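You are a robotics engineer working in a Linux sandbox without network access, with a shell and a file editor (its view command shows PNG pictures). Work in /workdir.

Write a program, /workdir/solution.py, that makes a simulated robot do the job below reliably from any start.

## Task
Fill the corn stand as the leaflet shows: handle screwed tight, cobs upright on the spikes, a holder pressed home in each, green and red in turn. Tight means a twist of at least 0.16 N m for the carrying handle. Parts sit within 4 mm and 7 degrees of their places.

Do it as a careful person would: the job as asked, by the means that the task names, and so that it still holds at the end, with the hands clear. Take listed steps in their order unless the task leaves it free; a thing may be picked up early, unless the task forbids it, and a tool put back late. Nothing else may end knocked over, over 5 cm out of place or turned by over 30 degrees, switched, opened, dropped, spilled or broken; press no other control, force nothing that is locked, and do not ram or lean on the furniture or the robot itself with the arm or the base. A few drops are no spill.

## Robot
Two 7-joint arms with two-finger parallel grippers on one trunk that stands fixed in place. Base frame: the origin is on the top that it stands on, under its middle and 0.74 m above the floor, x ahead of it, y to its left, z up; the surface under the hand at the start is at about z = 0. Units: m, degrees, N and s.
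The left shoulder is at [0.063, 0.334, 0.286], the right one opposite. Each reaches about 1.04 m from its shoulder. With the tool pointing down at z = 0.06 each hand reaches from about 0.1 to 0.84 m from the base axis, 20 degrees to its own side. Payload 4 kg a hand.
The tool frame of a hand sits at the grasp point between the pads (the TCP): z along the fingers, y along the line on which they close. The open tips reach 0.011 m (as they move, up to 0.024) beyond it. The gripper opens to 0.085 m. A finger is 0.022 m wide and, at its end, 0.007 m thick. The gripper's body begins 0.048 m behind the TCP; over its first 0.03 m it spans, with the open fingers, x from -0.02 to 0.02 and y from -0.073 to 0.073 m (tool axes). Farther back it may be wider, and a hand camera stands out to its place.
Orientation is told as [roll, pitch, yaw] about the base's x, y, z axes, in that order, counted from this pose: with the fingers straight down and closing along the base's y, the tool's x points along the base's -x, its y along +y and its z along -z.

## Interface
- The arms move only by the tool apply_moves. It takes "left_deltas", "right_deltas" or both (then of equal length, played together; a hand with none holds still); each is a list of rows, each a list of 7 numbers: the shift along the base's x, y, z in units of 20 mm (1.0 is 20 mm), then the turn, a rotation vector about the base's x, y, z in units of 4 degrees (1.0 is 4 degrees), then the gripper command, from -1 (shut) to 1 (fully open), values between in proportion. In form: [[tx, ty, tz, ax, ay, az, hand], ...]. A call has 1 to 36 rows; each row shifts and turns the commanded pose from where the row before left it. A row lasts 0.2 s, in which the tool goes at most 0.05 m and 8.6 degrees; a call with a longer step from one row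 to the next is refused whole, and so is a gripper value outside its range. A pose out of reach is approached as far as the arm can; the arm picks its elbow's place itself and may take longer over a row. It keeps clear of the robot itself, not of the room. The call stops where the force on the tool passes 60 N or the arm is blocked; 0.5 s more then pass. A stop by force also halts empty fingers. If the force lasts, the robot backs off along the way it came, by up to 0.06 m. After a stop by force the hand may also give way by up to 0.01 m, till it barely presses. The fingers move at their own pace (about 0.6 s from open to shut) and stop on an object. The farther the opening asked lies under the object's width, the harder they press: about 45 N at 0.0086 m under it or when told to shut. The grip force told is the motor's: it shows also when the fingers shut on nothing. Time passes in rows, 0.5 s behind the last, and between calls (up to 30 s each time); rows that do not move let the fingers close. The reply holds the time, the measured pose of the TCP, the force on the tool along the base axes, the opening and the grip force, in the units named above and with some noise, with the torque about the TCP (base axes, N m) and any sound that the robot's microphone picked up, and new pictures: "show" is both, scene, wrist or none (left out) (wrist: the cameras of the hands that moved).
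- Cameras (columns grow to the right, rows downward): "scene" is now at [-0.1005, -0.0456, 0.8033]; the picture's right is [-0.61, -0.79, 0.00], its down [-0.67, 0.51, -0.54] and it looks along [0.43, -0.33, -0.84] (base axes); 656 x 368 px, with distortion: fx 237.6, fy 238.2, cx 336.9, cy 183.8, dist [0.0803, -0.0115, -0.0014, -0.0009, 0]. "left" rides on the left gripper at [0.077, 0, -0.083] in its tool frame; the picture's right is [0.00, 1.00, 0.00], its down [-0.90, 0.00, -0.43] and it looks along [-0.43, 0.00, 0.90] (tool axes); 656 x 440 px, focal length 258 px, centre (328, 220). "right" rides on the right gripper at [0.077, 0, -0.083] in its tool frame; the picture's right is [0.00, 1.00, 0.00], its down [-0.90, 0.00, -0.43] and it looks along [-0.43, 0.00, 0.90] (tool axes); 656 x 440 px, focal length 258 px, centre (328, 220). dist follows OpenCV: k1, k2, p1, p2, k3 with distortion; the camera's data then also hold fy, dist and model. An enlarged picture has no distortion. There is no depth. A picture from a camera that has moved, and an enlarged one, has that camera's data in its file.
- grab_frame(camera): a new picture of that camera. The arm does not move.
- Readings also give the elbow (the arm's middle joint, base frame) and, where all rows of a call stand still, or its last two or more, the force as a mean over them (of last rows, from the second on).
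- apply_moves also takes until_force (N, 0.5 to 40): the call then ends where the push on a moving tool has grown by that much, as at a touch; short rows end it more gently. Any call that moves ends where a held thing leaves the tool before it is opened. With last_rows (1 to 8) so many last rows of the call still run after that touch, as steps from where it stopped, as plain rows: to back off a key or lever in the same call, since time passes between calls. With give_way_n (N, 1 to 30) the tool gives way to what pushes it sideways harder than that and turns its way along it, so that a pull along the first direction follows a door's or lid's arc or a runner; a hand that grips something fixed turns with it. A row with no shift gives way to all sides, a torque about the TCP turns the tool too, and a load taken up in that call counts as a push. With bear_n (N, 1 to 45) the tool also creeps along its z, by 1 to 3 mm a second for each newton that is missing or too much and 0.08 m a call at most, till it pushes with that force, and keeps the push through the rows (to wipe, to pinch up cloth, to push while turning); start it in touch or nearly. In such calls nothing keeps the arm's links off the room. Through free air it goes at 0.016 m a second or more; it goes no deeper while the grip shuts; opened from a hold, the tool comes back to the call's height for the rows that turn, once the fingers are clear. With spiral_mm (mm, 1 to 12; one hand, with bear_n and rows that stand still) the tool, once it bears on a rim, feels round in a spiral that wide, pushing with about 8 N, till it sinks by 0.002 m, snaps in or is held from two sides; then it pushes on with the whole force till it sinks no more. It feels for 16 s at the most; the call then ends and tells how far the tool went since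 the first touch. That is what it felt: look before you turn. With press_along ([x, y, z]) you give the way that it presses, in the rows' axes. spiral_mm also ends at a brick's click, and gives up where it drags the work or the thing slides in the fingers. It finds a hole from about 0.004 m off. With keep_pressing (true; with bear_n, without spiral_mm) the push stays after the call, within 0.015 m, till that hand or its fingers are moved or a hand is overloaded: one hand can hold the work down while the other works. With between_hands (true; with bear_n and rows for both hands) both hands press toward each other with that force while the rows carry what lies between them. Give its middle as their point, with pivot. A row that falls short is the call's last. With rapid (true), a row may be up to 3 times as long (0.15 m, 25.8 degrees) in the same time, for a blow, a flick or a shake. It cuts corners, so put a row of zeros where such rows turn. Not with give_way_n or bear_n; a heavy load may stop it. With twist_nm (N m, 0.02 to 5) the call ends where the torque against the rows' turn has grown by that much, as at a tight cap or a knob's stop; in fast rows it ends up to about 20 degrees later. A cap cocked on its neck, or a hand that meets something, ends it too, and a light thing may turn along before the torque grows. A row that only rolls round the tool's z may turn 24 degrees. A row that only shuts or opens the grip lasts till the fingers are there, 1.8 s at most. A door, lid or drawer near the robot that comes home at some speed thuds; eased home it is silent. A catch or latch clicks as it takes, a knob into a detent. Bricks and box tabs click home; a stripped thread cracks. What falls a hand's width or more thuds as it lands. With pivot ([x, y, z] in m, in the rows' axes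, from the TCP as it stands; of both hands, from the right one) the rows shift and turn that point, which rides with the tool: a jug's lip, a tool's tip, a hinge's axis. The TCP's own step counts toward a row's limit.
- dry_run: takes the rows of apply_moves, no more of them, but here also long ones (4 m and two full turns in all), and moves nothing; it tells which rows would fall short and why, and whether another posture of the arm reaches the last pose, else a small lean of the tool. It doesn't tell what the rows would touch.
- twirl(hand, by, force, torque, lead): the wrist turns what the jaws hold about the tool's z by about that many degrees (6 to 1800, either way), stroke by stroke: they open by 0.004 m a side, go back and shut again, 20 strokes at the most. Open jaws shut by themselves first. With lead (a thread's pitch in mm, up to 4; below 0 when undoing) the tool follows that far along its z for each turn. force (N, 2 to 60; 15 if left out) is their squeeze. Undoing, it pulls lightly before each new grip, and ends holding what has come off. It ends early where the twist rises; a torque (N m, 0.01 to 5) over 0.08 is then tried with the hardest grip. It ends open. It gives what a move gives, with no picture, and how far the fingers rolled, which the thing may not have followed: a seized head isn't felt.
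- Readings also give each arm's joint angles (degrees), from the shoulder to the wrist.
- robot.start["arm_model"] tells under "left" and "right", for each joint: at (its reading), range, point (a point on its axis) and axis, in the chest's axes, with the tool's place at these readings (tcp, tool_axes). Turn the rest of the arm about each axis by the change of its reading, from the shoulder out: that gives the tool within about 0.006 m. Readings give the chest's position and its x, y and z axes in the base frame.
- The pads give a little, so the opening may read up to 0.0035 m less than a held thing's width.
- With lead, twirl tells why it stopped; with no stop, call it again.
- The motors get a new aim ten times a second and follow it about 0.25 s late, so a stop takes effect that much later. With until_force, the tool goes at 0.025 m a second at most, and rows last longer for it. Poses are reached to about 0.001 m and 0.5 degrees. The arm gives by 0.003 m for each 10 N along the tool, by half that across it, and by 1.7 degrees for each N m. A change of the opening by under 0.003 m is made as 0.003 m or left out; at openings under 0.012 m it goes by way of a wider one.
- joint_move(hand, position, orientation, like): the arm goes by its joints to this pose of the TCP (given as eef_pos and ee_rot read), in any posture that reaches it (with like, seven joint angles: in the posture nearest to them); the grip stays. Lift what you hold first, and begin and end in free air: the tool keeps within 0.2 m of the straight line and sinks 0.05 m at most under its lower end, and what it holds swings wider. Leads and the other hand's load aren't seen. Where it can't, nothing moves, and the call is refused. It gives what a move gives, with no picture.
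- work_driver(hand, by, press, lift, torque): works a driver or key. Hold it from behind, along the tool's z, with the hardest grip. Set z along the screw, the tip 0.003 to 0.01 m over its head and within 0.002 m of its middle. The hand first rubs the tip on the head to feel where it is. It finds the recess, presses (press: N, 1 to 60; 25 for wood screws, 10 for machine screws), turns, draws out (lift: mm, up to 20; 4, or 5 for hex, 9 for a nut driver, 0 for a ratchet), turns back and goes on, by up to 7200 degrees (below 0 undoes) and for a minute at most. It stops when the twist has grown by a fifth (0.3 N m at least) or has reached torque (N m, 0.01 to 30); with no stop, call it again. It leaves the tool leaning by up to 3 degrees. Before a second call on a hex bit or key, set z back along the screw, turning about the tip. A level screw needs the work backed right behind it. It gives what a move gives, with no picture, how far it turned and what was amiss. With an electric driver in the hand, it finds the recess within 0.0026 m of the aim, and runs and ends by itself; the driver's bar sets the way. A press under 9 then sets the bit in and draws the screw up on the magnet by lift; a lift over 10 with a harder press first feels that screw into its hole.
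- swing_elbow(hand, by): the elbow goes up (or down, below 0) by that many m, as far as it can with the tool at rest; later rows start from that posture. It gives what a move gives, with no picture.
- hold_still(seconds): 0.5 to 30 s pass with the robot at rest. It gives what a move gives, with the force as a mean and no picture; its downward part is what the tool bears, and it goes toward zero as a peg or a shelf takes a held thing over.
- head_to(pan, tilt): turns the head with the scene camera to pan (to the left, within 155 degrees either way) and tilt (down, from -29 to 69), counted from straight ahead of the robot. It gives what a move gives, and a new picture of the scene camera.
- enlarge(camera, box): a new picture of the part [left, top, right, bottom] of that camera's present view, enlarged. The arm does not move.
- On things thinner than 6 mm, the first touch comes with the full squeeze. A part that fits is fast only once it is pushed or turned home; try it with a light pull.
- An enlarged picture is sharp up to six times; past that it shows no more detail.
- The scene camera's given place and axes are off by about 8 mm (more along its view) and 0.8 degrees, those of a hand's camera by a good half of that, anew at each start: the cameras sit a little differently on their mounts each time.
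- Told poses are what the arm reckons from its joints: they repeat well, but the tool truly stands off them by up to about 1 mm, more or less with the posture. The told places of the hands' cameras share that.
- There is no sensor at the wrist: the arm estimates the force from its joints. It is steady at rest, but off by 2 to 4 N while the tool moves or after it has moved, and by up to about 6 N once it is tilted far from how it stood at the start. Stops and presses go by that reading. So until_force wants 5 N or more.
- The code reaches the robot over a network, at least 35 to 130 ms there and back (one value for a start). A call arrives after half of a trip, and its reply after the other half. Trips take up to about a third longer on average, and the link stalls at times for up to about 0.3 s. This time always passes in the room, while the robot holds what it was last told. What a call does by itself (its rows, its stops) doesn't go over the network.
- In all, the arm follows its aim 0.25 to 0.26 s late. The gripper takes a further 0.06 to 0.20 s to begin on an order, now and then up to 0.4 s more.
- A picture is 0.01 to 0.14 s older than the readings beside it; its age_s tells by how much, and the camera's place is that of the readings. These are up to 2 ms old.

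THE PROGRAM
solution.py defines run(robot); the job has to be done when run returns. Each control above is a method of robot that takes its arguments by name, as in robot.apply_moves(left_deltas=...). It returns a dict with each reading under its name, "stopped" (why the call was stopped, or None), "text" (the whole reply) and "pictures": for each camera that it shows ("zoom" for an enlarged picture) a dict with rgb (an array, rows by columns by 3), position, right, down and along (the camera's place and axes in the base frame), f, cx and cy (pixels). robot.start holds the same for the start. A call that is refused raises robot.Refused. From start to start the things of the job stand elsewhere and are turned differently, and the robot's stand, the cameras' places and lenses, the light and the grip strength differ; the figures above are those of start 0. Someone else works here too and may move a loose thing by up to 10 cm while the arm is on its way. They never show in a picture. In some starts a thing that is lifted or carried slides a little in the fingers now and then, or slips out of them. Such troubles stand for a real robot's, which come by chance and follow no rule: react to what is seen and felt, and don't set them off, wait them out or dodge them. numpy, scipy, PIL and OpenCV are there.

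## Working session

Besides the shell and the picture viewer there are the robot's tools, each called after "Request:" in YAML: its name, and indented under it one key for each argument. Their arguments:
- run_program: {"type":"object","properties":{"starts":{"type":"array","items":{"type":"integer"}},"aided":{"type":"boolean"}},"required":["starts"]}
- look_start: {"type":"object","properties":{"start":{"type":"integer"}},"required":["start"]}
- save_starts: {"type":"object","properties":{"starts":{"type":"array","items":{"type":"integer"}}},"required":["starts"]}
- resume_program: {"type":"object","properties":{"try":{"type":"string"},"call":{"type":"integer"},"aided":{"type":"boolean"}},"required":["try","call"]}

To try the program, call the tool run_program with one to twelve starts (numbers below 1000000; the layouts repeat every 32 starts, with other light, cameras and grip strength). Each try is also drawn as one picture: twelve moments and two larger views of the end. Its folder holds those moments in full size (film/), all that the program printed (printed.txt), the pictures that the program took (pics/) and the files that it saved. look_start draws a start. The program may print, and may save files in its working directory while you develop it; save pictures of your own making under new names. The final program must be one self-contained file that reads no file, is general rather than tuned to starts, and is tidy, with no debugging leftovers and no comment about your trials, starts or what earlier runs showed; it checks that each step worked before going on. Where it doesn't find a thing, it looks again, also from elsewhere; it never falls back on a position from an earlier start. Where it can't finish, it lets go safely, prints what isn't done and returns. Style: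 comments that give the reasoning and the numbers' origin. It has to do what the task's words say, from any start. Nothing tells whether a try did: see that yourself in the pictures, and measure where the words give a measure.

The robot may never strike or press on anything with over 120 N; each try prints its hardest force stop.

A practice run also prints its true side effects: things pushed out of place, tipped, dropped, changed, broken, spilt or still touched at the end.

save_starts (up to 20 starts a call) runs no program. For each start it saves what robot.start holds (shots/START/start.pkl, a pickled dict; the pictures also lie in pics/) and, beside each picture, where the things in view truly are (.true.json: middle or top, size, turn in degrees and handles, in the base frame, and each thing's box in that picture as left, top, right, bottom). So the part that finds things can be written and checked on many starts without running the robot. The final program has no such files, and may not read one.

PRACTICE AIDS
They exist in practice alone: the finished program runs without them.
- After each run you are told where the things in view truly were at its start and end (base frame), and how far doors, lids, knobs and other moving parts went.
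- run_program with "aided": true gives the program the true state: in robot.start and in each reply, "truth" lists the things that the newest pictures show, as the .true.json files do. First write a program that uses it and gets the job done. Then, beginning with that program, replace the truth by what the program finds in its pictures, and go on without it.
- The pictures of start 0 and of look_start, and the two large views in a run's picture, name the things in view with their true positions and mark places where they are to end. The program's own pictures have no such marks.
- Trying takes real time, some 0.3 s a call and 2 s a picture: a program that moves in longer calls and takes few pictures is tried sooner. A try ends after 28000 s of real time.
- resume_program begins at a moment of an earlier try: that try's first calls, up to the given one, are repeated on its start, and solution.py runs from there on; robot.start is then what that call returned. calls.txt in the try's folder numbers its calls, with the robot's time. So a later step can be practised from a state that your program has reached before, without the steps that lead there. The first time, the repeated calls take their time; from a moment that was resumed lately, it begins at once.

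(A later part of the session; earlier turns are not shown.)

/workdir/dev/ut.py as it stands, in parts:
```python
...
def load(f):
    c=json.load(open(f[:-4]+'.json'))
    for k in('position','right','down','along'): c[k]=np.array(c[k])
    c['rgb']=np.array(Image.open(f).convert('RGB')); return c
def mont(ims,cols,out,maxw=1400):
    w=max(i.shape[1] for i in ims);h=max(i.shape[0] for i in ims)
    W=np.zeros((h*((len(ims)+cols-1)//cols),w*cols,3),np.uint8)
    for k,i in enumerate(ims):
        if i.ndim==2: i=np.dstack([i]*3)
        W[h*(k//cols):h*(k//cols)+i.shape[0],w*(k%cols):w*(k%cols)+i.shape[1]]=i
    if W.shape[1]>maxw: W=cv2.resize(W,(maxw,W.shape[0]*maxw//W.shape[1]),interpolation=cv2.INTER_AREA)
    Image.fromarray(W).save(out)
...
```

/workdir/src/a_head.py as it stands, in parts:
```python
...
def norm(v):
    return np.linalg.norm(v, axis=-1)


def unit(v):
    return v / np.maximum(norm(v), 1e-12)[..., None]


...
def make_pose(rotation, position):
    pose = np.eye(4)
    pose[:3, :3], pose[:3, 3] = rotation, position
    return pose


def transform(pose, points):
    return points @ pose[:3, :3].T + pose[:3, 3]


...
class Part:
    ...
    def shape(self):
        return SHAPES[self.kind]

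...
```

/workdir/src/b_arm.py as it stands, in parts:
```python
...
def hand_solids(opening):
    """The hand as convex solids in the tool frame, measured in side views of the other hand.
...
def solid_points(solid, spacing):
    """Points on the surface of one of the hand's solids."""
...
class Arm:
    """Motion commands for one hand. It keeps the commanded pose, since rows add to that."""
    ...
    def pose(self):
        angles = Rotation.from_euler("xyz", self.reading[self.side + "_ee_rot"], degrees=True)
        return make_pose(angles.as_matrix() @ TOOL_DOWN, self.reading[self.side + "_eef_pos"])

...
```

```bash
cd /workdir && cat src/a_head.py src/b_arm.py
```

```text
"""Fill the corn stand: screw in the handle, set eight cobs on the spikes, press a holder into each.

The right arm does all the work, seen through its own hand camera; the left one is parked.

1. Survey the top, calibrate the hand camera on the stand's spikes, and map the parts and what
   the arm must keep off (walls, leaflets, tray, block).
2. Move each part in the same way: look, plan grasp and seat together, look again from just over
   it, lift, measure how it sits in the fingers and where the seat is, press it in, look at the
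   result. A part that is lost or has moved is searched for and taken again.
3. Holders lie on their sides. They are taken with the hand leaning one way and pressed in with
   it leaning the other way; one that lies awkwardly is first laid down on a free spot.

Units are m, degrees and N. A pose is a 4 x 4 matrix in the base frame.
"""
import itertools
from dataclasses import dataclass, replace
from functools import lru_cache

import cv2
import numpy as np
from scipy import ndimage
from scipy.optimize import least_squares
from scipy.spatial.transform import Rotation

# ---------------------------------------------------------------------------------------------
# The kit. Its sizes are measured in enlarged pictures. Each part is a body of revolution, given
# as (radius, height over its foot); a holder's foot is the underside of its flange.
# ---------------------------------------------------------------------------------------------
HOLDER_SHAPE = ((0.0108, 0.0), (0.0108, 0.003), (0.0069, 0.0053), (0.0078, 0.013),
                (0.0078, 0.029), (0.0045, 0.0345))
SHAPES = {
    "handle": ((0.011, 0.0), (0.011, 0.013), (0.006, 0.019), (0.006, 0.113), (0.009, 0.113),
               (0.0157, 0.121), (0.0157, 0.146), (0.009, 0.153)),
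    "cob": ((0.022, 0.0), (0.022, 0.068)),
    "green": HOLDER_SHAPE,
    "red": HOLDER_SHAPE,
}
COLOURS = ("green", "red")
COB_HEIGHT, CORE_RADIUS = 0.068, 0.0135     # the core is the pale disc round a cob's bore
PIN_LENGTH = 0.016
STAND_RADIUS, RIM_TOP, PLATE_TOP = 0.110, 0.012, 0.008
SPIKE_RING, SPIKE_TOP = 0.077, 0.039
THREAD_START, THREAD_END, THREAD_PITCH_MM = 0.021, 0.016, 1.25   # heights of the handle's foot
BLOCK_HALF, BLOCK_TOP = (0.085, 0.098), 0.024
TRAY_HALF, TRAY_FLOOR, TRAY_RIM = (0.128, 0.112), 0.004, 0.014

UP = np.array([0.0, 0.0, 1.0])
EX, EY = np.array([1.0, 0.0, 0.0]), np.array([0.0, 1.0, 0.0])
TOOL_DOWN = np.diag([-1.0, 1.0, -1.0])      # the tool's axes at roll = pitch = yaw = 0


class Trouble(Exception):
    """A step did not work; the caller looks again and retries."""


# ---------------------------------------------------------------------------------------------
# Geometry
# ---------------------------------------------------------------------------------------------
def norm(v):
    return np.linalg.norm(v, axis=-1)


def unit(v):
    return v / np.maximum(norm(v), 1e-12)[..., None]


def heading(degrees):
    a = np.radians(degrees)
    return np.stack([np.cos(a), np.sin(a), np.zeros_like(a)], axis=-1)


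def bearing(v):
    return np.degrees(np.arctan2(v[..., 1], v[..., 0]))


def wrap(degrees, period=360.0):
    return (degrees + period / 2) % period - period / 2


def angle_between(a, b):
    return np.degrees(np.arccos(np.clip(a @ b, -1.0, 1.0)))


def turn(axis, degrees):
    return cv2.Rodrigues(np.asarray(axis, float) * np.radians(degrees))[0]


def at_height(point, z):
    return np.array([point[0], point[1], z])


def make_pose(rotation, position):
    pose = np.eye(4)
    pose[:3, :3], pose[:3, 3] = rotation, position
    return pose


def transform(pose, points):
    return points @ pose[:3, :3].T + pose[:3, 3]


def shifted(pose, offset):
    return make_pose(pose[:3, :3], pose[:3, 3] + offset)


def difference(a, b):
    """The shift and the rotation vector (degrees) that lead from pose a to pose b."""
    rotation = Rotation.from_matrix(b[:3, :3] @ a[:3, :3].T)
    return b[:3, 3] - a[:3, 3], rotation.as_rotvec(degrees=True)


def leaning(camera_side, lean=0.0):
    """Tool axes with the camera toward that bearing and the fingers swung up toward it by lean."""
    return turn(UP, camera_side + 180.0) @ turn(EY, lean) @ TOOL_DOWN


def rings(shape, foot, axis, count=24):
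    """Points round each circle of a body of revolution: (circles, count, 3)."""
    u = unit(np.cross(axis, EX if abs(axis[0]) < 0.7 else EY))
    spokes = heading(np.arange(count) * 360.0 / count) @ np.array([u, np.cross(axis, u), axis])
    return np.array([foot + height * axis + radius * spokes for radius, height in shape])


@dataclass(eq=False)
class Part:
    kind: str
    foot: np.ndarray
    axis: np.ndarray            # from the foot to the top
    failures: int = 0

    @property
    def shape(self):
        return SHAPES[self.kind]

    @property
    def top(self):
        return self.foot + self.shape[-1][1] * self.axis

    @property
    def middle(self):
        return (self.foot + self.top) / 2

    @property
    def nose(self):
        """The end that meets the seat first."""
        return self.foot - (PIN_LENGTH if self.kind in COLOURS else 0.0) * self.axis

    @property
    def radius(self):
        return max(radius for radius, _ in self.shape)

    @property
    def upright(self):
        return self.axis[2] > 0.8

    def moved(self, pose):
        return replace(self, foot=transform(pose, self.foot), axis=pose[:3, :3] @ self.axis)

    def points(self):
        radii, heights = np.transpose(self.shape)
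        levels = np.linspace(0.0, heights[-1], 8)
        shape = zip(np.interp(levels, heights, radii), levels)
        return np.vstack([rings(shape, self.foot, self.axis, 12).reshape(-1, 3), self.nose])

    def prism(self):
        span = self.top - self.nose
        height = max(self.top[2], self.foot[2]) + self.radius * norm(self.axis[:2])
        return prism((self.top + self.nose) / 2, height, self.radius,
                     (norm(span[:2]) / 2, 0.0), bearing(span))


def prism(centre, height, radius=0.0, half=(0.0, 0.0), yaw=0.0):
    """An obstacle that stands on the top: a rectangle grown by a radius, up to a height."""
    return np.array([centre[0], centre[1], *heading(yaw)[:2], *half, radius, height])


def footprint_distance(prisms, points):
    """Signed level distance of each point from each prism's outline: (prisms, points)."""
    x, y, cos, sin, half_u, half_v, radius, _ = np.reshape(prisms, (-1, 8)).T[:, :, None]
    dx, dy = points[:, 0] - x, points[:, 1] - y
    u, v = np.abs(dx * cos + dy * sin) - half_u, np.abs(dy * cos - dx * sin) - half_v
    return np.hypot(np.maximum(u, 0), np.maximum(v, 0)) + np.minimum(np.maximum(u, v), 0) - radius


def prism_distance(prisms, points):
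    """Signed distance of each point from the nearest prism."""
    side = footprint_distance(prisms, points)
    above = points[:, 2] - prisms[:, 7:]
    outside = np.hypot(np.maximum(side, 0), np.maximum(above, 0))
    return (outside + np.minimum(np.maximum(side, above), 0)).min(axis=0, initial=1.0)


# ---------------------------------------------------------------------------------------------
# The hand and the arm
# ---------------------------------------------------------------------------------------------
FULLY_OPEN = 0.085
PAD_HALF = 0.011
CAMERA_AT = np.array([0.077, 0.0, -0.083])      # nominal, in the tool frame


def tip_reach(opening):
    """How far the tips reach past the TCP: they ride on 57.5 mm links, 11 mm when fully open."""
    return np.sqrt(0.0575 ** 2 - (opening / 2 - 0.0055) ** 2) - 0.033


def hand_solids(opening):
    """The hand as convex solids in the tool frame, measured in side views of the other hand.

    Each solid lies between two rectangles, given as (x from, x to, y from, y to, z).
    """
    gap, tip = opening / 2, tip_reach(opening)

    def box(x0, x1, y0, y1, z0, z1):
        return (x0, x1, y0, y1, z0), (x0, x1, y0, y1, z1)

    finger = [
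        box(-PAD_HALF, PAD_HALF, gap, gap + 0.007, tip, tip - 0.038),
        box(-PAD_HALF, PAD_HALF, gap + 0.002, gap + 0.0135, tip - 0.005, tip - 0.040),
        box(-0.0145, 0.0145, gap + 0.001, gap + 0.032, tip - 0.040, tip - 0.058),
        ((-0.02, 0.02, gap + 0.001, gap + 0.015, tip - 0.044), (-0.02, 0.02, 0.006, 0.02, -0.08)),
        ((-0.016, 0.016, gap + 0.015, gap + 0.034, tip - 0.044),
         (-0.018, 0.018, 0.048, 0.066 + gap / 6, -0.065)),
        box(-0.018, 0.018, 0.040, 0.066 + gap / 6, -0.065, -0.092),
    ]
    mirrored = [tuple((x0, x1, -y1, -y0, z) for x0, x1, y0, y1, z in solid) for solid in finger]
    return finger + mirrored + [
        ((-0.02, 0.02, -0.022, 0.022, -0.047), (-0.02, 0.02, -0.048, 0.048, -0.080)),  # palm
        box(-0.056, -0.030, -0.020, 0.020, -0.077, -0.117),     # box on the back of the hand
        box(0.062, 0.099, -0.015, 0.015, -0.079, -0.116),       # camera
        box(0.035, 0.081, -0.047, 0.047, -0.137, -0.161),       # ledge over the camera
    ]


def solid_points(solid, spacing):
    """Points on the surface of one of the hand's solids."""
    near, far = np.array(solid)
    sizes = near[1] - near[0], near[3] - near[2], near[4] - far[4]
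    steps = [np.linspace(0, 1, int(np.ceil(size / spacing)) + 1) for size in sizes]
    grid = np.array(list(itertools.product(*steps)))
    u, v, w = grid[((grid == 0) | (grid == 1)).any(axis=1)].T
    x0, x1, y0, y1, z = (near + w[:, None] * (far - near)).T
    return np.stack([x0 + u * (x1 - x0), y0 + v * (y1 - y0), z], axis=1)


@lru_cache(maxsize=None)
def hand_points(opening_mm):
    """The hand's surface, sampled closely enough that no part or spike fits between the points."""
    solids = [solid_points(solid, 0.012) for solid in hand_solids(opening_mm / 1000)]
    barrel = [(0.039, -back) for back in np.arange(0.095, 0.25, 0.02)]
    return np.vstack(solids + [rings(barrel, np.zeros(3), UP, 16).reshape(-1, 3)])


class Kinematics:
    """The right arm with its elbow straight up: a turret, two links and a ball wrist.

    The joints' sideways offsets cancel to about 1 mm, which is ample for choosing postures.
    """

    def __init__(self, start):
        model = start["arm_model"]["right"]
        points, axes = np.array(model["point"]), np.array(model["axis"])
        self.shoulder = at_height(points[0], points[1][2]) + start["chest position"]
        self.upper = abs((points[3] - points[1]) @ axes[2])
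        self.fore = abs((points[5] - points[3]) @ axes[4])
        self.hand = abs((model["tcp"] - points[5]) @ axes[6])
        # Keep off the stops: the arm's own choice of elbow differs by a few degrees.
        margin = np.array([10.0, 5.0, 0.0, 3.0, 10.0, 5.0, 10.0])
        self.low, self.high = np.transpose(model["range"]) + [margin, -margin]
        self.low[3] = 20.0      # a straighter elbow follows a line badly

    def forward(self, q):
        """The tool's pose, the elbow and the wrist at these joint angles."""
        upper = turn(UP, q[0]) @ turn(EY, q[1])
        fore = upper @ turn(UP, -q[2]) @ turn(EY, q[3])
        tool = fore @ turn(UP, -q[4]) @ turn(EY, q[5]) @ turn(UP, 180.0 - q[6])
        elbow = self.shoulder + self.upper * upper[:, 2]
        wrist = elbow + self.fore * fore[:, 2]
        return make_pose(tool, wrist + self.hand * tool[:, 2]), elbow, wrist

    def postures(self, pose):
        """The joint angles that reach a pose: at most two, with the wrist bent either way."""
        wrist = pose[:3, 3] - self.hand * pose[:3, 2] - self.shoulder
        cos = (wrist @ wrist - self.upper ** 2 - self.fore ** 2) / (2 * self.upper * self.fore)
        if abs(cos) >= 1:
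            return []
        bend = np.arccos(cos)
        inner = np.arctan2(self.fore * np.sin(bend), self.upper + self.fore * cos)
        pan = bearing(wrist)
        lift, bend = np.degrees([np.arctan2(norm(wrist[:2]), wrist[2]) - inner, bend])
        rest = (turn(UP, pan) @ turn(EY, lift + bend)).T @ pose[:3, :3]
        roll, pitch = -bearing(rest[:, 2]), angle_between(rest[:, 2], UP)
        spin = bearing(rest[2])
        both = wrap(np.array([[pan, lift, 0.0, bend, roll, pitch, spin],
                              [pan, lift, 0.0, bend, roll + 180, -pitch, spin + 180]]))
        return [q for q in both if np.all((q >= self.low) & (q <= self.high))]

    def continued(self, q, pose):
        """The posture in which a short straight move from q to the pose ends, or None."""
        for other in self.postures(pose):
            if np.abs(other - q).max() < 50:
                return other
        return None


class Arm:
    """Motion commands for one hand. It keeps the commanded pose, since rows add to that."""

    def __init__(self, robot, side):
        self.robot, self.side = robot, side
        self.reading = robot.start
        self.aim = self.pose
        self.jaws = self.opening

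    @property
    def pose(self):
        angles = Rotation.from_euler("xyz", self.reading[self.side + "_ee_rot"], degrees=True)
        return make_pose(angles.as_matrix() @ TOOL_DOWN, self.reading[self.side + "_eef_pos"])

    @property
    def joints(self):
        return np.array(self.reading[self.side + "_joint angles"])

    @property
    def opening(self):
        return self.reading[self.side + "_opening"]

    @property
    def force(self):
        return np.array(self.reading[self.side + "_ft_force"])

    def rows(self, shift, spin, count, **options):
        """Play equal rows that make up a shift and a turn; gives why they stopped, if they did."""
        grip = np.clip(2 * self.jaws / FULLY_OPEN - 1, -1, 1)
        row = [float(v) for v in (*(shift / count / 0.02), *(spin / count / 4), grip)]
        self.reading = self.robot.apply_moves(**{self.side + "_deltas": [row] * count}, **options)
        return self.reading["stopped"]

    def line(self, goal, step=0.03, **options):
        """Go straight to a pose, by step a row; gives why the arm stopped short, if it did."""
        shift, spin = difference(self.aim, goal)
        count = int(np.clip(np.ceil(max(norm(shift) / step, norm(spin) / 8.0)), 1, 36))
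        stopped = self.rows(shift, spin, count, **options)
        if not stopped:
            self.aim = goal
        elif "row's line" in stopped:
            way = unit(shift)
            self.aim = shifted(goal, way * (difference(goal, self.pose)[0] @ way))
        else:
            self.aim = self.pose
        return stopped

    def grip(self, opening):
        self.jaws = opening
        self.rows(np.zeros(3), np.zeros(3), 1)

    def swing(self, goal, posture):
        """Go to a pose by the joints; gives why the arm stopped short, if it did."""
        # A hair's turn keeps a level tool off the pole of the roll, pitch, yaw angles.
        angles = Rotation.from_matrix(goal[:3, :3] @ turn(EY, 1e-3) @ TOOL_DOWN)
        self.reading = self.robot.joint_move(
            hand=self.side, position=goal[:3, 3].tolist(),
            orientation=angles.as_euler("xyz", degrees=True).tolist(), like=posture.tolist())
        self.aim = self.pose if self.reading["stopped"] else goal
        return self.reading["stopped"]
```

```bash
cd /workdir && cat dev/collect1.py dev/ut.py dev/mont.py && ls runs/012_start0 runs/012_start0/pics && cat runs/012_start0/pics/*_right.json | head -60
```

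```text
def run(robot):
    import pickle
    left=Arm(robot,'left'); arm=Arm(robot,'right'); kin=Kinematics(robot.start)
    base=kin.shoulder*[1,-1,0]
    left.line(make_pose(left.aim[:3,:3],at_height(left.aim[:3,3],0.38)),0.045)
    sw=20-bearing(left.aim[:3,3]-base)
    print(left.line(make_pose(turn(UP,sw)@left.aim[:3,:3],base+0.36*heading(20)+0.38*UP),0.045),left.pose[:3,3],left.joints)
    out=arm.aim[:3,3]-kin.shoulder
    print(arm.line(make_pose(arm.aim[:3,:3],at_height(kin.shoulder+0.36*heading(bearing(out)),0.40)),0.045),arm.pose[:3,3],arm.joints)
    V=[];T=[]
    L=[(50,10),(20,25),(-10,10),(-40,25),(-65,10),(-90,25)]
    if bearing(out)<-30: L=L[::-1]
    for az,lean in L:
        R=leaning(az,lean); cam=at_height(kin.shoulder+0.46*heading(az),0.5); P=make_pose(R,cam-R@CAMERA_AT)
        q=min(kin.postures(P),key=lambda q:abs(q[4])+abs(q[6]))
        print(arm.swing(P,q),q.round(1),arm.joints,arm.reading['t'],[d.round(4) for d in difference(kin.forward(arm.joints)[0],arm.pose)])
        r=robot.grab_frame(camera='right'); T.append(r.get('truth'))
    pickle.dump(T,open('truth.pkl','wb'))
import sys,json,glob,pickle; sys.path.insert(0,'/workdir/dev')
import numpy as np, cv2
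from PIL import Image
np.set_printoptions(precision=4,suppress=True,linewidth=170)
def load(f):
    c=json.load(open(f[:-4]+'.json'))
    for k in('position','right','down','along'): c[k]=np.array(c[k])
    c['rgb']=np.array(Image.open(f).convert('RGB')); return c
def mont(ims,cols,out,maxw=1400):
    w=max(i.shape[1] for i in ims);h=max(i.shape[0] for i in ims)
    W=np.zeros((h*((len(ims)+cols-1)//cols),w*cols,3),np.uint8)
    for k,i in enumerate(ims):
        if i.ndim==2: i=np.dstack([i]*3)
        W[h*(k//cols):h*(k//cols)+i.shape[0],w*(k%cols):w*(k%cols)+i.shape[1]]=i
    if W.shape[1]>maxw: W=cv2.resize(W,(maxw,W.shape[0]*maxw//W.shape[1]),interpolation=cv2.INTER_AREA)
    Image.fromarray(W).save(out)
from scipy.spatial.transform import Rotation as Rot
def fix0(c,x=None):
    x=np.load('/workdir/dev/cal0.npy') if x is None else x
    M=np.c_[c['right'],c['down'],c['along']]; d=dict(c); d['position']=c['position']+M@x[:3]; M=M@Rot.from_rotvec(x[3:6]).as_matrix(); d['right'],d['down'],d['along']=M.T; return d
def pj(c,P):
    d=np.asarray(P)-c['position']; z=d@c['along']
    return np.stack([c['cx']+c['f']*(d@c['right'])/z,c['cy']+c['f']*(d@c['down'])/z],-1)-.5
def rect(c,O,U,V,ur,vr,s,grid=10,gamma=1):
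    u=np.arange(ur[0],ur[1],1/s);v=np.arange(vr[1],vr[0],-1/s)
    P=np.array(O)+u[None,:,None]*np.array(U)/1000+v[:,None,None]*np.array(V)/1000
    m=pj(c,P).astype(np.float32); im=cv2.remap(c['rgb'],m[...,0],m[...,1],cv2.INTER_CUBIC); im=(255*(im/255.)**gamma).astype(np.uint8); o=im.copy()
    for a in range(int(np.ceil(ur[0]/grid))*grid,ur[1],grid):
        x=int((a-ur[0])*s); cv2.line(o,(x,0),(x,9999),(0,255,255))
    for a in range(int(np.ceil(vr[0]/grid))*grid,vr[1],grid):
        y=int((vr[1]-a)*s); cv2.line(o,(0,y),(9999,y),(0,255,255))
    im=cv2.addWeighted(im,.7,o,.3,0)
    for a in range(int(np.ceil(ur[0]/grid))*grid,ur[1],grid): cv2.putText(im,str(a),(int((a-ur[0])*s)-8,10),0,.3,(0,0,255))
    for a in range(int(np.ceil(vr[0]/grid))*grid,vr[1],grid): cv2.putText(im,str(a),(0,int((vr[1]-a)*s)+3),0,.3,(0,0,255))
    return im
def pjd(c,P):
    d=np.asarray(P)-c['position']; z=np.maximum(d@c['along'],1e-3); x=d@c['right']/z; y=d@c['down']/z
    if 'dist' in c:
        k1,k2,p1,p2,k3=c['dist']; r=np.minimum(x*x+y*y,4); g=1+r*(k1+r*(k2+r*k3)); x,y=x*g+2*p1*x*y+p2*(r+2*x*x),y*g+p1*(r+2*y*y)+2*p2*x*y
    return np.stack([c['cx']+c['f']*x,c['cy']+c.get('fy',c['f'])*y],-1)-.5
import sys
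from PIL import Image, ImageDraw
out=sys.argv[1]; cols=int(sys.argv[2]); fs=sys.argv[3:]
ims=[Image.open(f).convert('RGB') for f in fs]
w=max(i.width for i in ims);h=max(i.height for i in ims)
W=Image.new('RGB',(w*cols,h*((len(ims)+cols-1)//cols)))
for k,i in enumerate(ims):
    ImageDraw.Draw(i).text((3,3),fs[k].split('/')[-1],fill='cyan'); W.paste(i,(w*(k%cols),h*(k//cols)))
if W.width>1400: W=W.resize((1400,W.height*1400//W.width),Image.LANCZOS)
W.save(out)
runs/012_start0:
calls.txt
film
film.png
pics
printed.txt
solution.py
truth.pkl

runs/012_start0/pics:
000_left.json
000_left.png
000_right.json
000_right.png
000_scene.json
000_scene.png
007_right.json
007_right.png
009_right.json
009_right.png
011_right.json
011_right.png
014_right.json
014_right.png
016_right.json
016_right.png
018_right.json
018_right.png
{"position": [-0.0156, -0.6763, 0.4223], "right": [-0.0014, 1.0, -0.0013], "down": [0.903, 0.0018, 0.4298], "along": [0.4298, -0.0006, -0.903], "f": 257.6, "cx": 328.0, "cy": 220.0, "age_s": 0.018}{"position": [0.0601, -0.7896, 0.5006], "right": [-1.0, -0.0018, 0.0005], "down": [-0.0018, 1.0, 0.0052], "along": [-0.0005, 0.0052, -1.0], "f": 257.6, "cx": 328.0, "cy": 220.0, "age_s": 0.016}{"position": [0.2545, -0.7475, 0.5003], "right": [-0.9082, -0.4186, 0.0016], "down": [-0.403, 0.8753, 0.2672], "along": [-0.1133, 0.2421, -0.9636], "f": 257.6, "cx": 328.0, "cy": 220.0, "age_s": 0.034}{"position": [0.4133, -0.6252, 0.5004], "right": [-0.6428, -0.7661, 0.003], "down": [-0.7661, 0.6428, 0.0051], "along": [-0.0059, 0.001, -1.0], "f": 257.6, "cx": 328.0, "cy": 220.0, "age_s": 0.034}{"position": [0.5129, -0.4103, 0.5006], "right": [-0.1775, -0.9841, 0.0022], "down": [-0.9496, 0.1719, 0.262], "along": [-0.2582, 0.0444, -0.965], "f": 257.6, "cx": 328.0, "cy": 220.0, "age_s":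 0.021}{"position": [0.4923, -0.1728, 0.5007], "right": [0.342, -0.9397, 0.0038], "down": [-0.9397, -0.342, 0.0047], "along": [-0.0031, -0.0052, -1.0], "f": 257.6, "cx": 328.0, "cy": 220.0, "age_s": 0.042}{"position": [0.3559, 0.0224, 0.5006], "right": [0.7682, -0.6402, -0.0006], "down": [-0.6171, -0.7407, 0.2658], "along": [-0.1707, -0.2038, -0.964], "f": 257.6, "cx": 328.0, "cy": 220.0, "age_s": 0.039}
```

```bash
cd /workdir && python3 dev/mont.py /tmp/a.png 2 runs/012_start0/pics/0{07,09,11,14,16,18}_right.png
```

```text
(no output)
```

View /tmp/a.png

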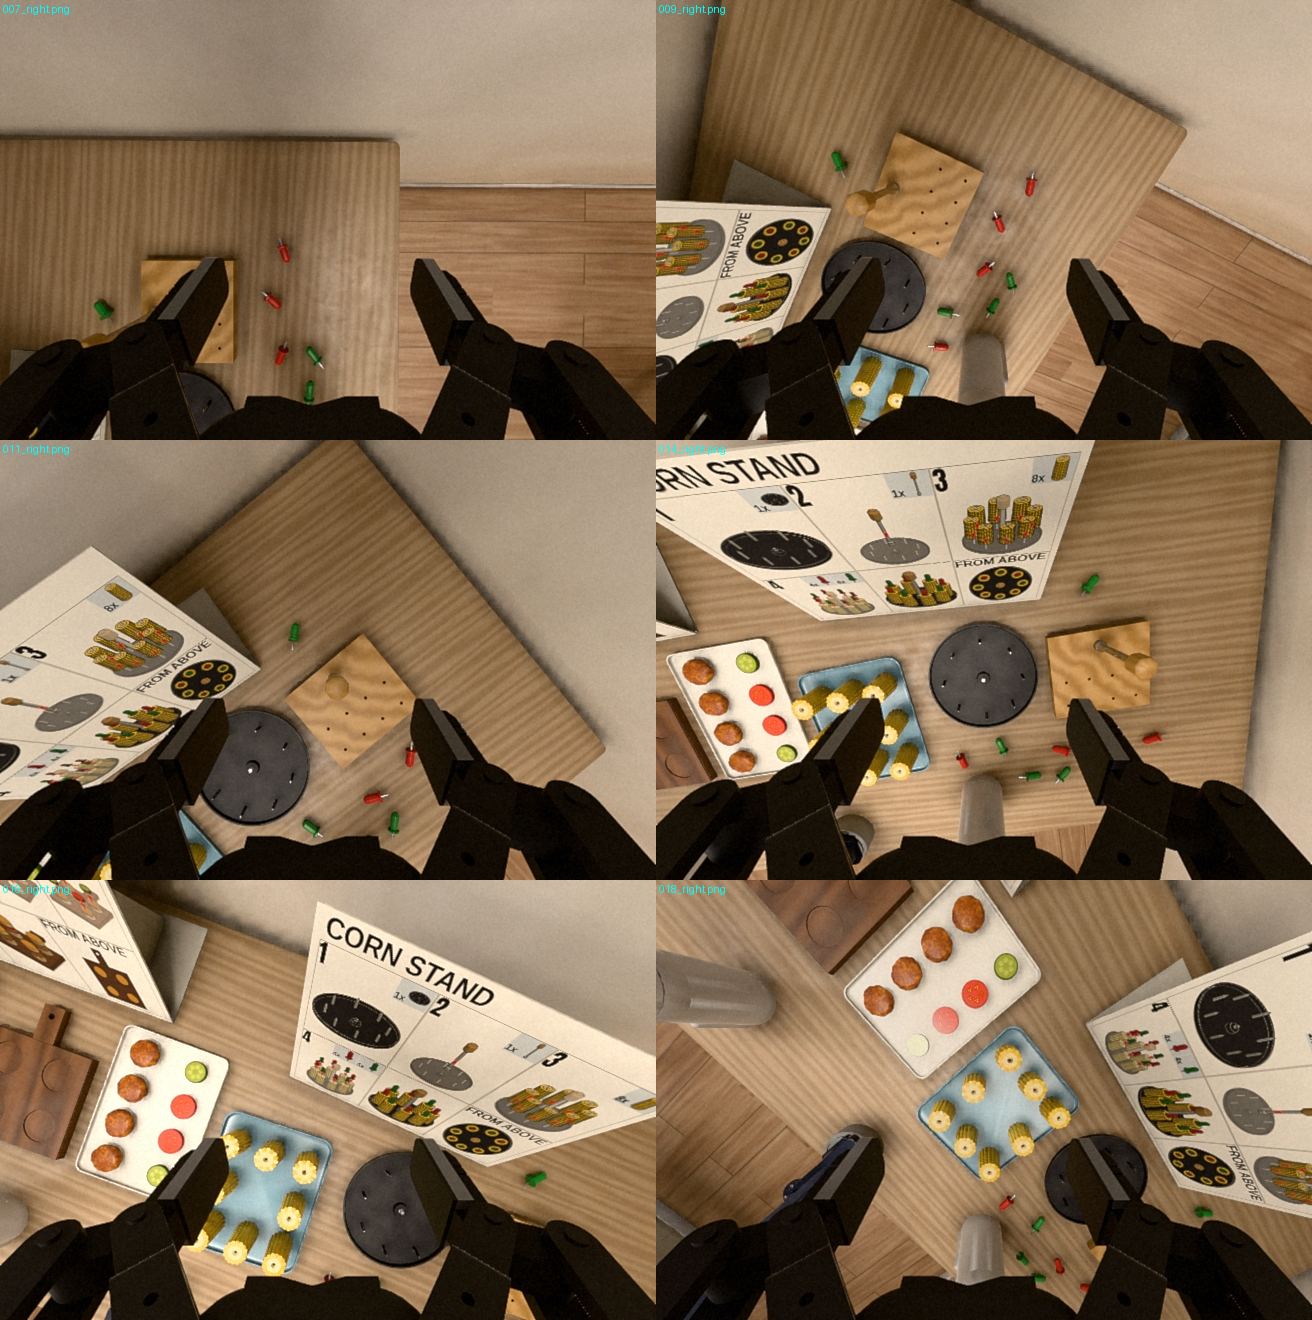

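```bash
cd /workdir && cat > src/c_camera.py <<'EOF'
# ---------------------------------------------------------------------------------------------
# Pictures
# ---------------------------------------------------------------------------------------------
class View:
    """A picture of the hand camera. `mount` corrects the camera's told pose, in its own axes."""

    def __init__(self, picture, tool, opening, mount):
        self.rgb = np.ascontiguousarray(picture["rgb"], np.uint8)
        self.focal = picture["f"]
        self.centre = np.array([picture["cx"], picture["cy"]]) - 0.5    # in array indices
        axes = np.transpose([picture["right"], picture["down"], picture["along"]])
        self.told = make_pose(Rotation.from_matrix(axes).as_matrix(), picture["position"])
        self.tool, self.opening = tool, opening
        self.pose = self.told @ mount

    @property
    def eye(self):
        return self.pose[:3, 3]

    def project(self, points):
        local = (points - self.eye) @ self.pose[:3, :3]
        return self.centre + self.focal * local[..., :2] / np.maximum(local[..., 2:], 0.005)

    def rays(self, pixels):
        flat = (np.asarray(pixels) - self.centre) / self.focal
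        return unit(flat @ self.pose[:3, :2].T + self.pose[:3, 2])

    def on_level(self, pixels, z):
        rays = self.rays(pixels)
        return self.eye + rays * ((z - self.eye[2]) / np.minimum(rays[..., 2:], -1e-3))
EOF
cat > dev/lib.py <<'EOF'
import sys,glob,pickle,json,time; sys.path.insert(0,'/workdir/dev')
from ut import load,mont
import numpy as np
np.set_printoptions(precision=4,suppress=True,linewidth=170)
_src=''.join(open(f).read() for f in sorted(glob.glob('/workdir/src/*.py')))
open('/tmp/sol_all.py','w').write(_src); sys.path.insert(0,'/tmp')
from sol_all import *
_a=np.radians(25.46)
CAM=make_pose(np.array([[0,1,0],[-np.cos(_a),0,-np.sin(_a)],[-np.sin(_a),0,np.cos(_a)]]).T,[0.0768,0,-0.0834])
def view(f,opening=0.085,mount=np.eye(4)):
    c=load(f); v=View(c,np.eye(4),opening,mount); v.tool=v.told@np.linalg.inv(CAM); return v
SV=[0,1,3,4,5,8,11,12,13,17,19,30]
def survey(s,run='012'):
    return [view(f) for f in sorted(glob.glob(f'/workdir/runs/{run}_start{s}/pics/*_right.png'))[1:]]
def truth(s,run='012'):
    d={}
    for T in pickle.load(open(f'/workdir/runs/{run}_start{s}/truth.pkl','rb')):
        for t in T or []: d[t['name']]=t
    return d
EOF
python3 - <<'EOF'
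import sys; sys.path.insert(0,'/workdir/dev')
from lib import *
T=pickle.load(open('/workdir/runs/012_start0/truth.pkl','rb'))
print(T[3][:20] if isinstance(T[3],list) else T[3])
for s in range(0,32,4):
    S=pickle.load(open(f'/workdir/shots/{s}/start.pkl','rb'))
    class R: start=S
    a=Arm(R,'right'); v=View(S['pictures']['right'],a.pose,0.085,np.eye(4))
    M=np.linalg.inv(a.pose)@v.told
    print(M[:3,3],M[:3,2],S['right_ee_rot'])
EOF
```

```text
[{'name': 'corn stand', 'centre': [0.338, -0.382, 0.02], 'size': [0.22, 0.22, 0.039], 'yaw': -5.0, 'tilt': 0, 'foot_top_z': [0.0, 0.039]}, {'name': 'corn cob', 'centre': [0.192, -0.054, 0.038], 'size': [0.045, 0.045, 0.068], 'yaw': -88.0, 'tilt': 0, 'foot_top_z': [0.004, 0.072]}, {'name': 'corn cob', 'centre': [0.194, -0.122, 0.038], 'size': [0.045, 0.045, 0.068], 'yaw': -48.0, 'tilt': 0, 'foot_top_z': [0.004, 0.072]}, {'name': 'corn cob', 'centre': [0.197, -0.19, 0.038], 'size': [0.045, 0.045, 0.068], 'yaw': -8.0, 'tilt': 0, 'foot_top_z': [0.004, 0.072]}, {'name': 'corn cob', 'centre': [0.274, -0.051, 0.038], 'size': [0.045, 0.045, 0.068], 'yaw': 32.0, 'tilt': 0, 'foot_top_z': [0.004, 0.072]}, {'name': 'corn cob', 'centre': [0.279, -0.187, 0.038], 'size': [0.045, 0.045, 0.068], 'yaw': 72.0, 'tilt': 0, 'foot_top_z': [0.004, 0.072]}, {'name': 'corn cob', 'centre': [0.356, -0.049, 0.038], 'size': [0.045, 0.045, 0.068], 'yaw': 112.0, 'tilt': 0, 'foot_top_z': [0.004, 0.072]}, {'name': 'corn cob', 'centre': [0.358, -0.117, 0.038], 'size': [0.045, 0.045, 0.068], 'yaw': 152.0, 'tilt': 0, 'foot_top_z': [0.004, 0.072]}, {'name': 'corn cob', 'centre': [0.361, -0.185, 0.038], 'size': [0.045, 0.045, 0.068], 'yaw': -168.0, 'tilt': 0, 'foot_top_z': [0.004, 0.072]}, {'name': 'carrying handle', 'centre': [0.37, -0.61, 0.101], 'size': [0.032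, 0.032, 0.153], 'yaw': 90.0, 'tilt': 0, 'foot_top_z': [0.024, 0.177]}, {'name': 'green corn holder', 'centre': [0.078, -0.517, 0.01], 'size': [0.022, 0.022, 0.051], 'yaw': -102.0, 'tilt': 97, 'foot_top_z': [-0.005, 0.026]}, {'name': 'green corn holder', 'centre': [0.171, -0.395, 0.01], 'size': [0.022, 0.022, 0.051], 'yaw': -7.0, 'tilt': 97, 'foot_top_z': [-0.004, 0.025]}, {'name': 'green corn holder', 'centre': [0.479, -0.603, 0.01], 'size': [0.022, 0.022, 0.051], 'yaw': -100.0, 'tilt': 97, 'foot_top_z': [-0.005, 0.026]}, {'name': 'green corn holder', 'centre': [0.089, -0.445, 0.01], 'size': [0.022, 0.022, 0.051], 'yaw': -148.0, 'tilt': 97, 'foot_top_z': [-0.005, 0.026]}, {'name': 'red corn holder', 'centre': [0.14, -0.724, 0.01], 'size': [0.022, 0.022, 0.051], 'yaw': 161.0, 'tilt': 97, 'foot_top_z': [-0.005, 0.026]}, {'name': 'red corn holder', 'centre': [0.159, -0.302, 0.01], 'size': [0.022, 0.022, 0.051], 'yaw': -115.0, 'tilt': 97, 'foot_top_z': [-0.005, 0.026]}]
[ 0.0769  0.0004 -0.0833] [-0.4313 -0.0013  0.9022] [0.0, 0.1, 0.1]
[ 0.0772  0.0005 -0.083 ] [-0.4326  0.0001  0.9016] [0.0, 0.0, 0.0]
[ 0.077   0.0001 -0.0831] [-0.43    0.0006  0.9028] [0.0, 0.0, 0.0]
[ 0.0772  0.0005 -0.0832] [-0.4307 -0.0001  0.9025] [0.0, -0.1, 0.0]
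[ 0.0772  0.0006 -0.0832] [-0.4305 -0.0003  0.9026] [0.0, 0.0, 0.0]
[ 0.0774  0.0003 -0.0833] [-0.4303  0.0013  0.9027] [0.0, 0.0, 0.0]
[ 0.0771  0.0005 -0.0832] [-0.4299 -0.0008  0.9029] [0.0, 0.0, 0.1]
[ 0.0772  0.0005 -0.083 ] [-0.4297 -0.0007  0.903 ] [0.0, 0.0, 0.0]
```

```bash
cd /workdir && sed -i 's/\[0.0768,0,-0.0834\]/[0.0772,0.0004,-0.0832]/' dev/lib.py && python3 - <<'EOF'
import re
s=open('/workdir/dev/lib.py').read()
s=s[:s.index('def truth')]+'''def truth(s,run='012'):
    d=[]
    for T in pickle.load(open(f'/workdir/runs/{run}_start{s}/truth.pkl','rb')):
        for t in T or []:
            if not any(u['name']==t['name'] and norm(np.array(u.get('centre',u.get('top')))-t.get('centre',t.get('top')))<.005 for u in d): d.append(t)
    return d
'''
open('/workdir/dev/lib.py','w').write(s)
EOF
cat > dev/mos.py <<'EOF'
from lib import *
def handmask(v):
    m=np.zeros(v.rgb.shape[:2],np.uint8)
    for s in hand_solids(v.opening)[:13]:
        p=v.project(transform(v.tool,solid_points(s,1.0)))
        cv2.fillConvexPoly(m,cv2.convexHull(p.round().astype(np.int32)),1)
    return cv2.dilate(m,np.ones((31,31)))>0
def mosaic(V,res=0.003,z=0):
    x=np.arange(0.8,-0.2,-res);y=np.arange(0.3,-1.3,-res)
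    P=np.dstack([*np.meshgrid(x,y,indexing='ij'),np.full((len(x),len(y)),z)])
    L=[]
    for v in V:
        m=v.project(P).astype(np.float32); im=v.rgb.astype(np.float32); im[handmask(v)]=np.nan
        L.append(cv2.remap(im,m[...,0],m[...,1],cv2.INTER_LINEAR,borderValue=(np.nan,)*3))
    import warnings; warnings.simplefilter('ignore')
    return np.nan_to_num(np.nanmedian(L,0)).astype(np.uint8)
if __name__=='__main__':
    ims=[]
    for s in SV:
        im=mosaic(survey(s)); cv2.putText(im,str(s),(5,20),0,.7,(0,255,255),2); ims.append(im)
    mont(ims,3,'/tmp/a.png',1600)
EOF
cd dev && python3 mos.py
```

```text
(no output)
```

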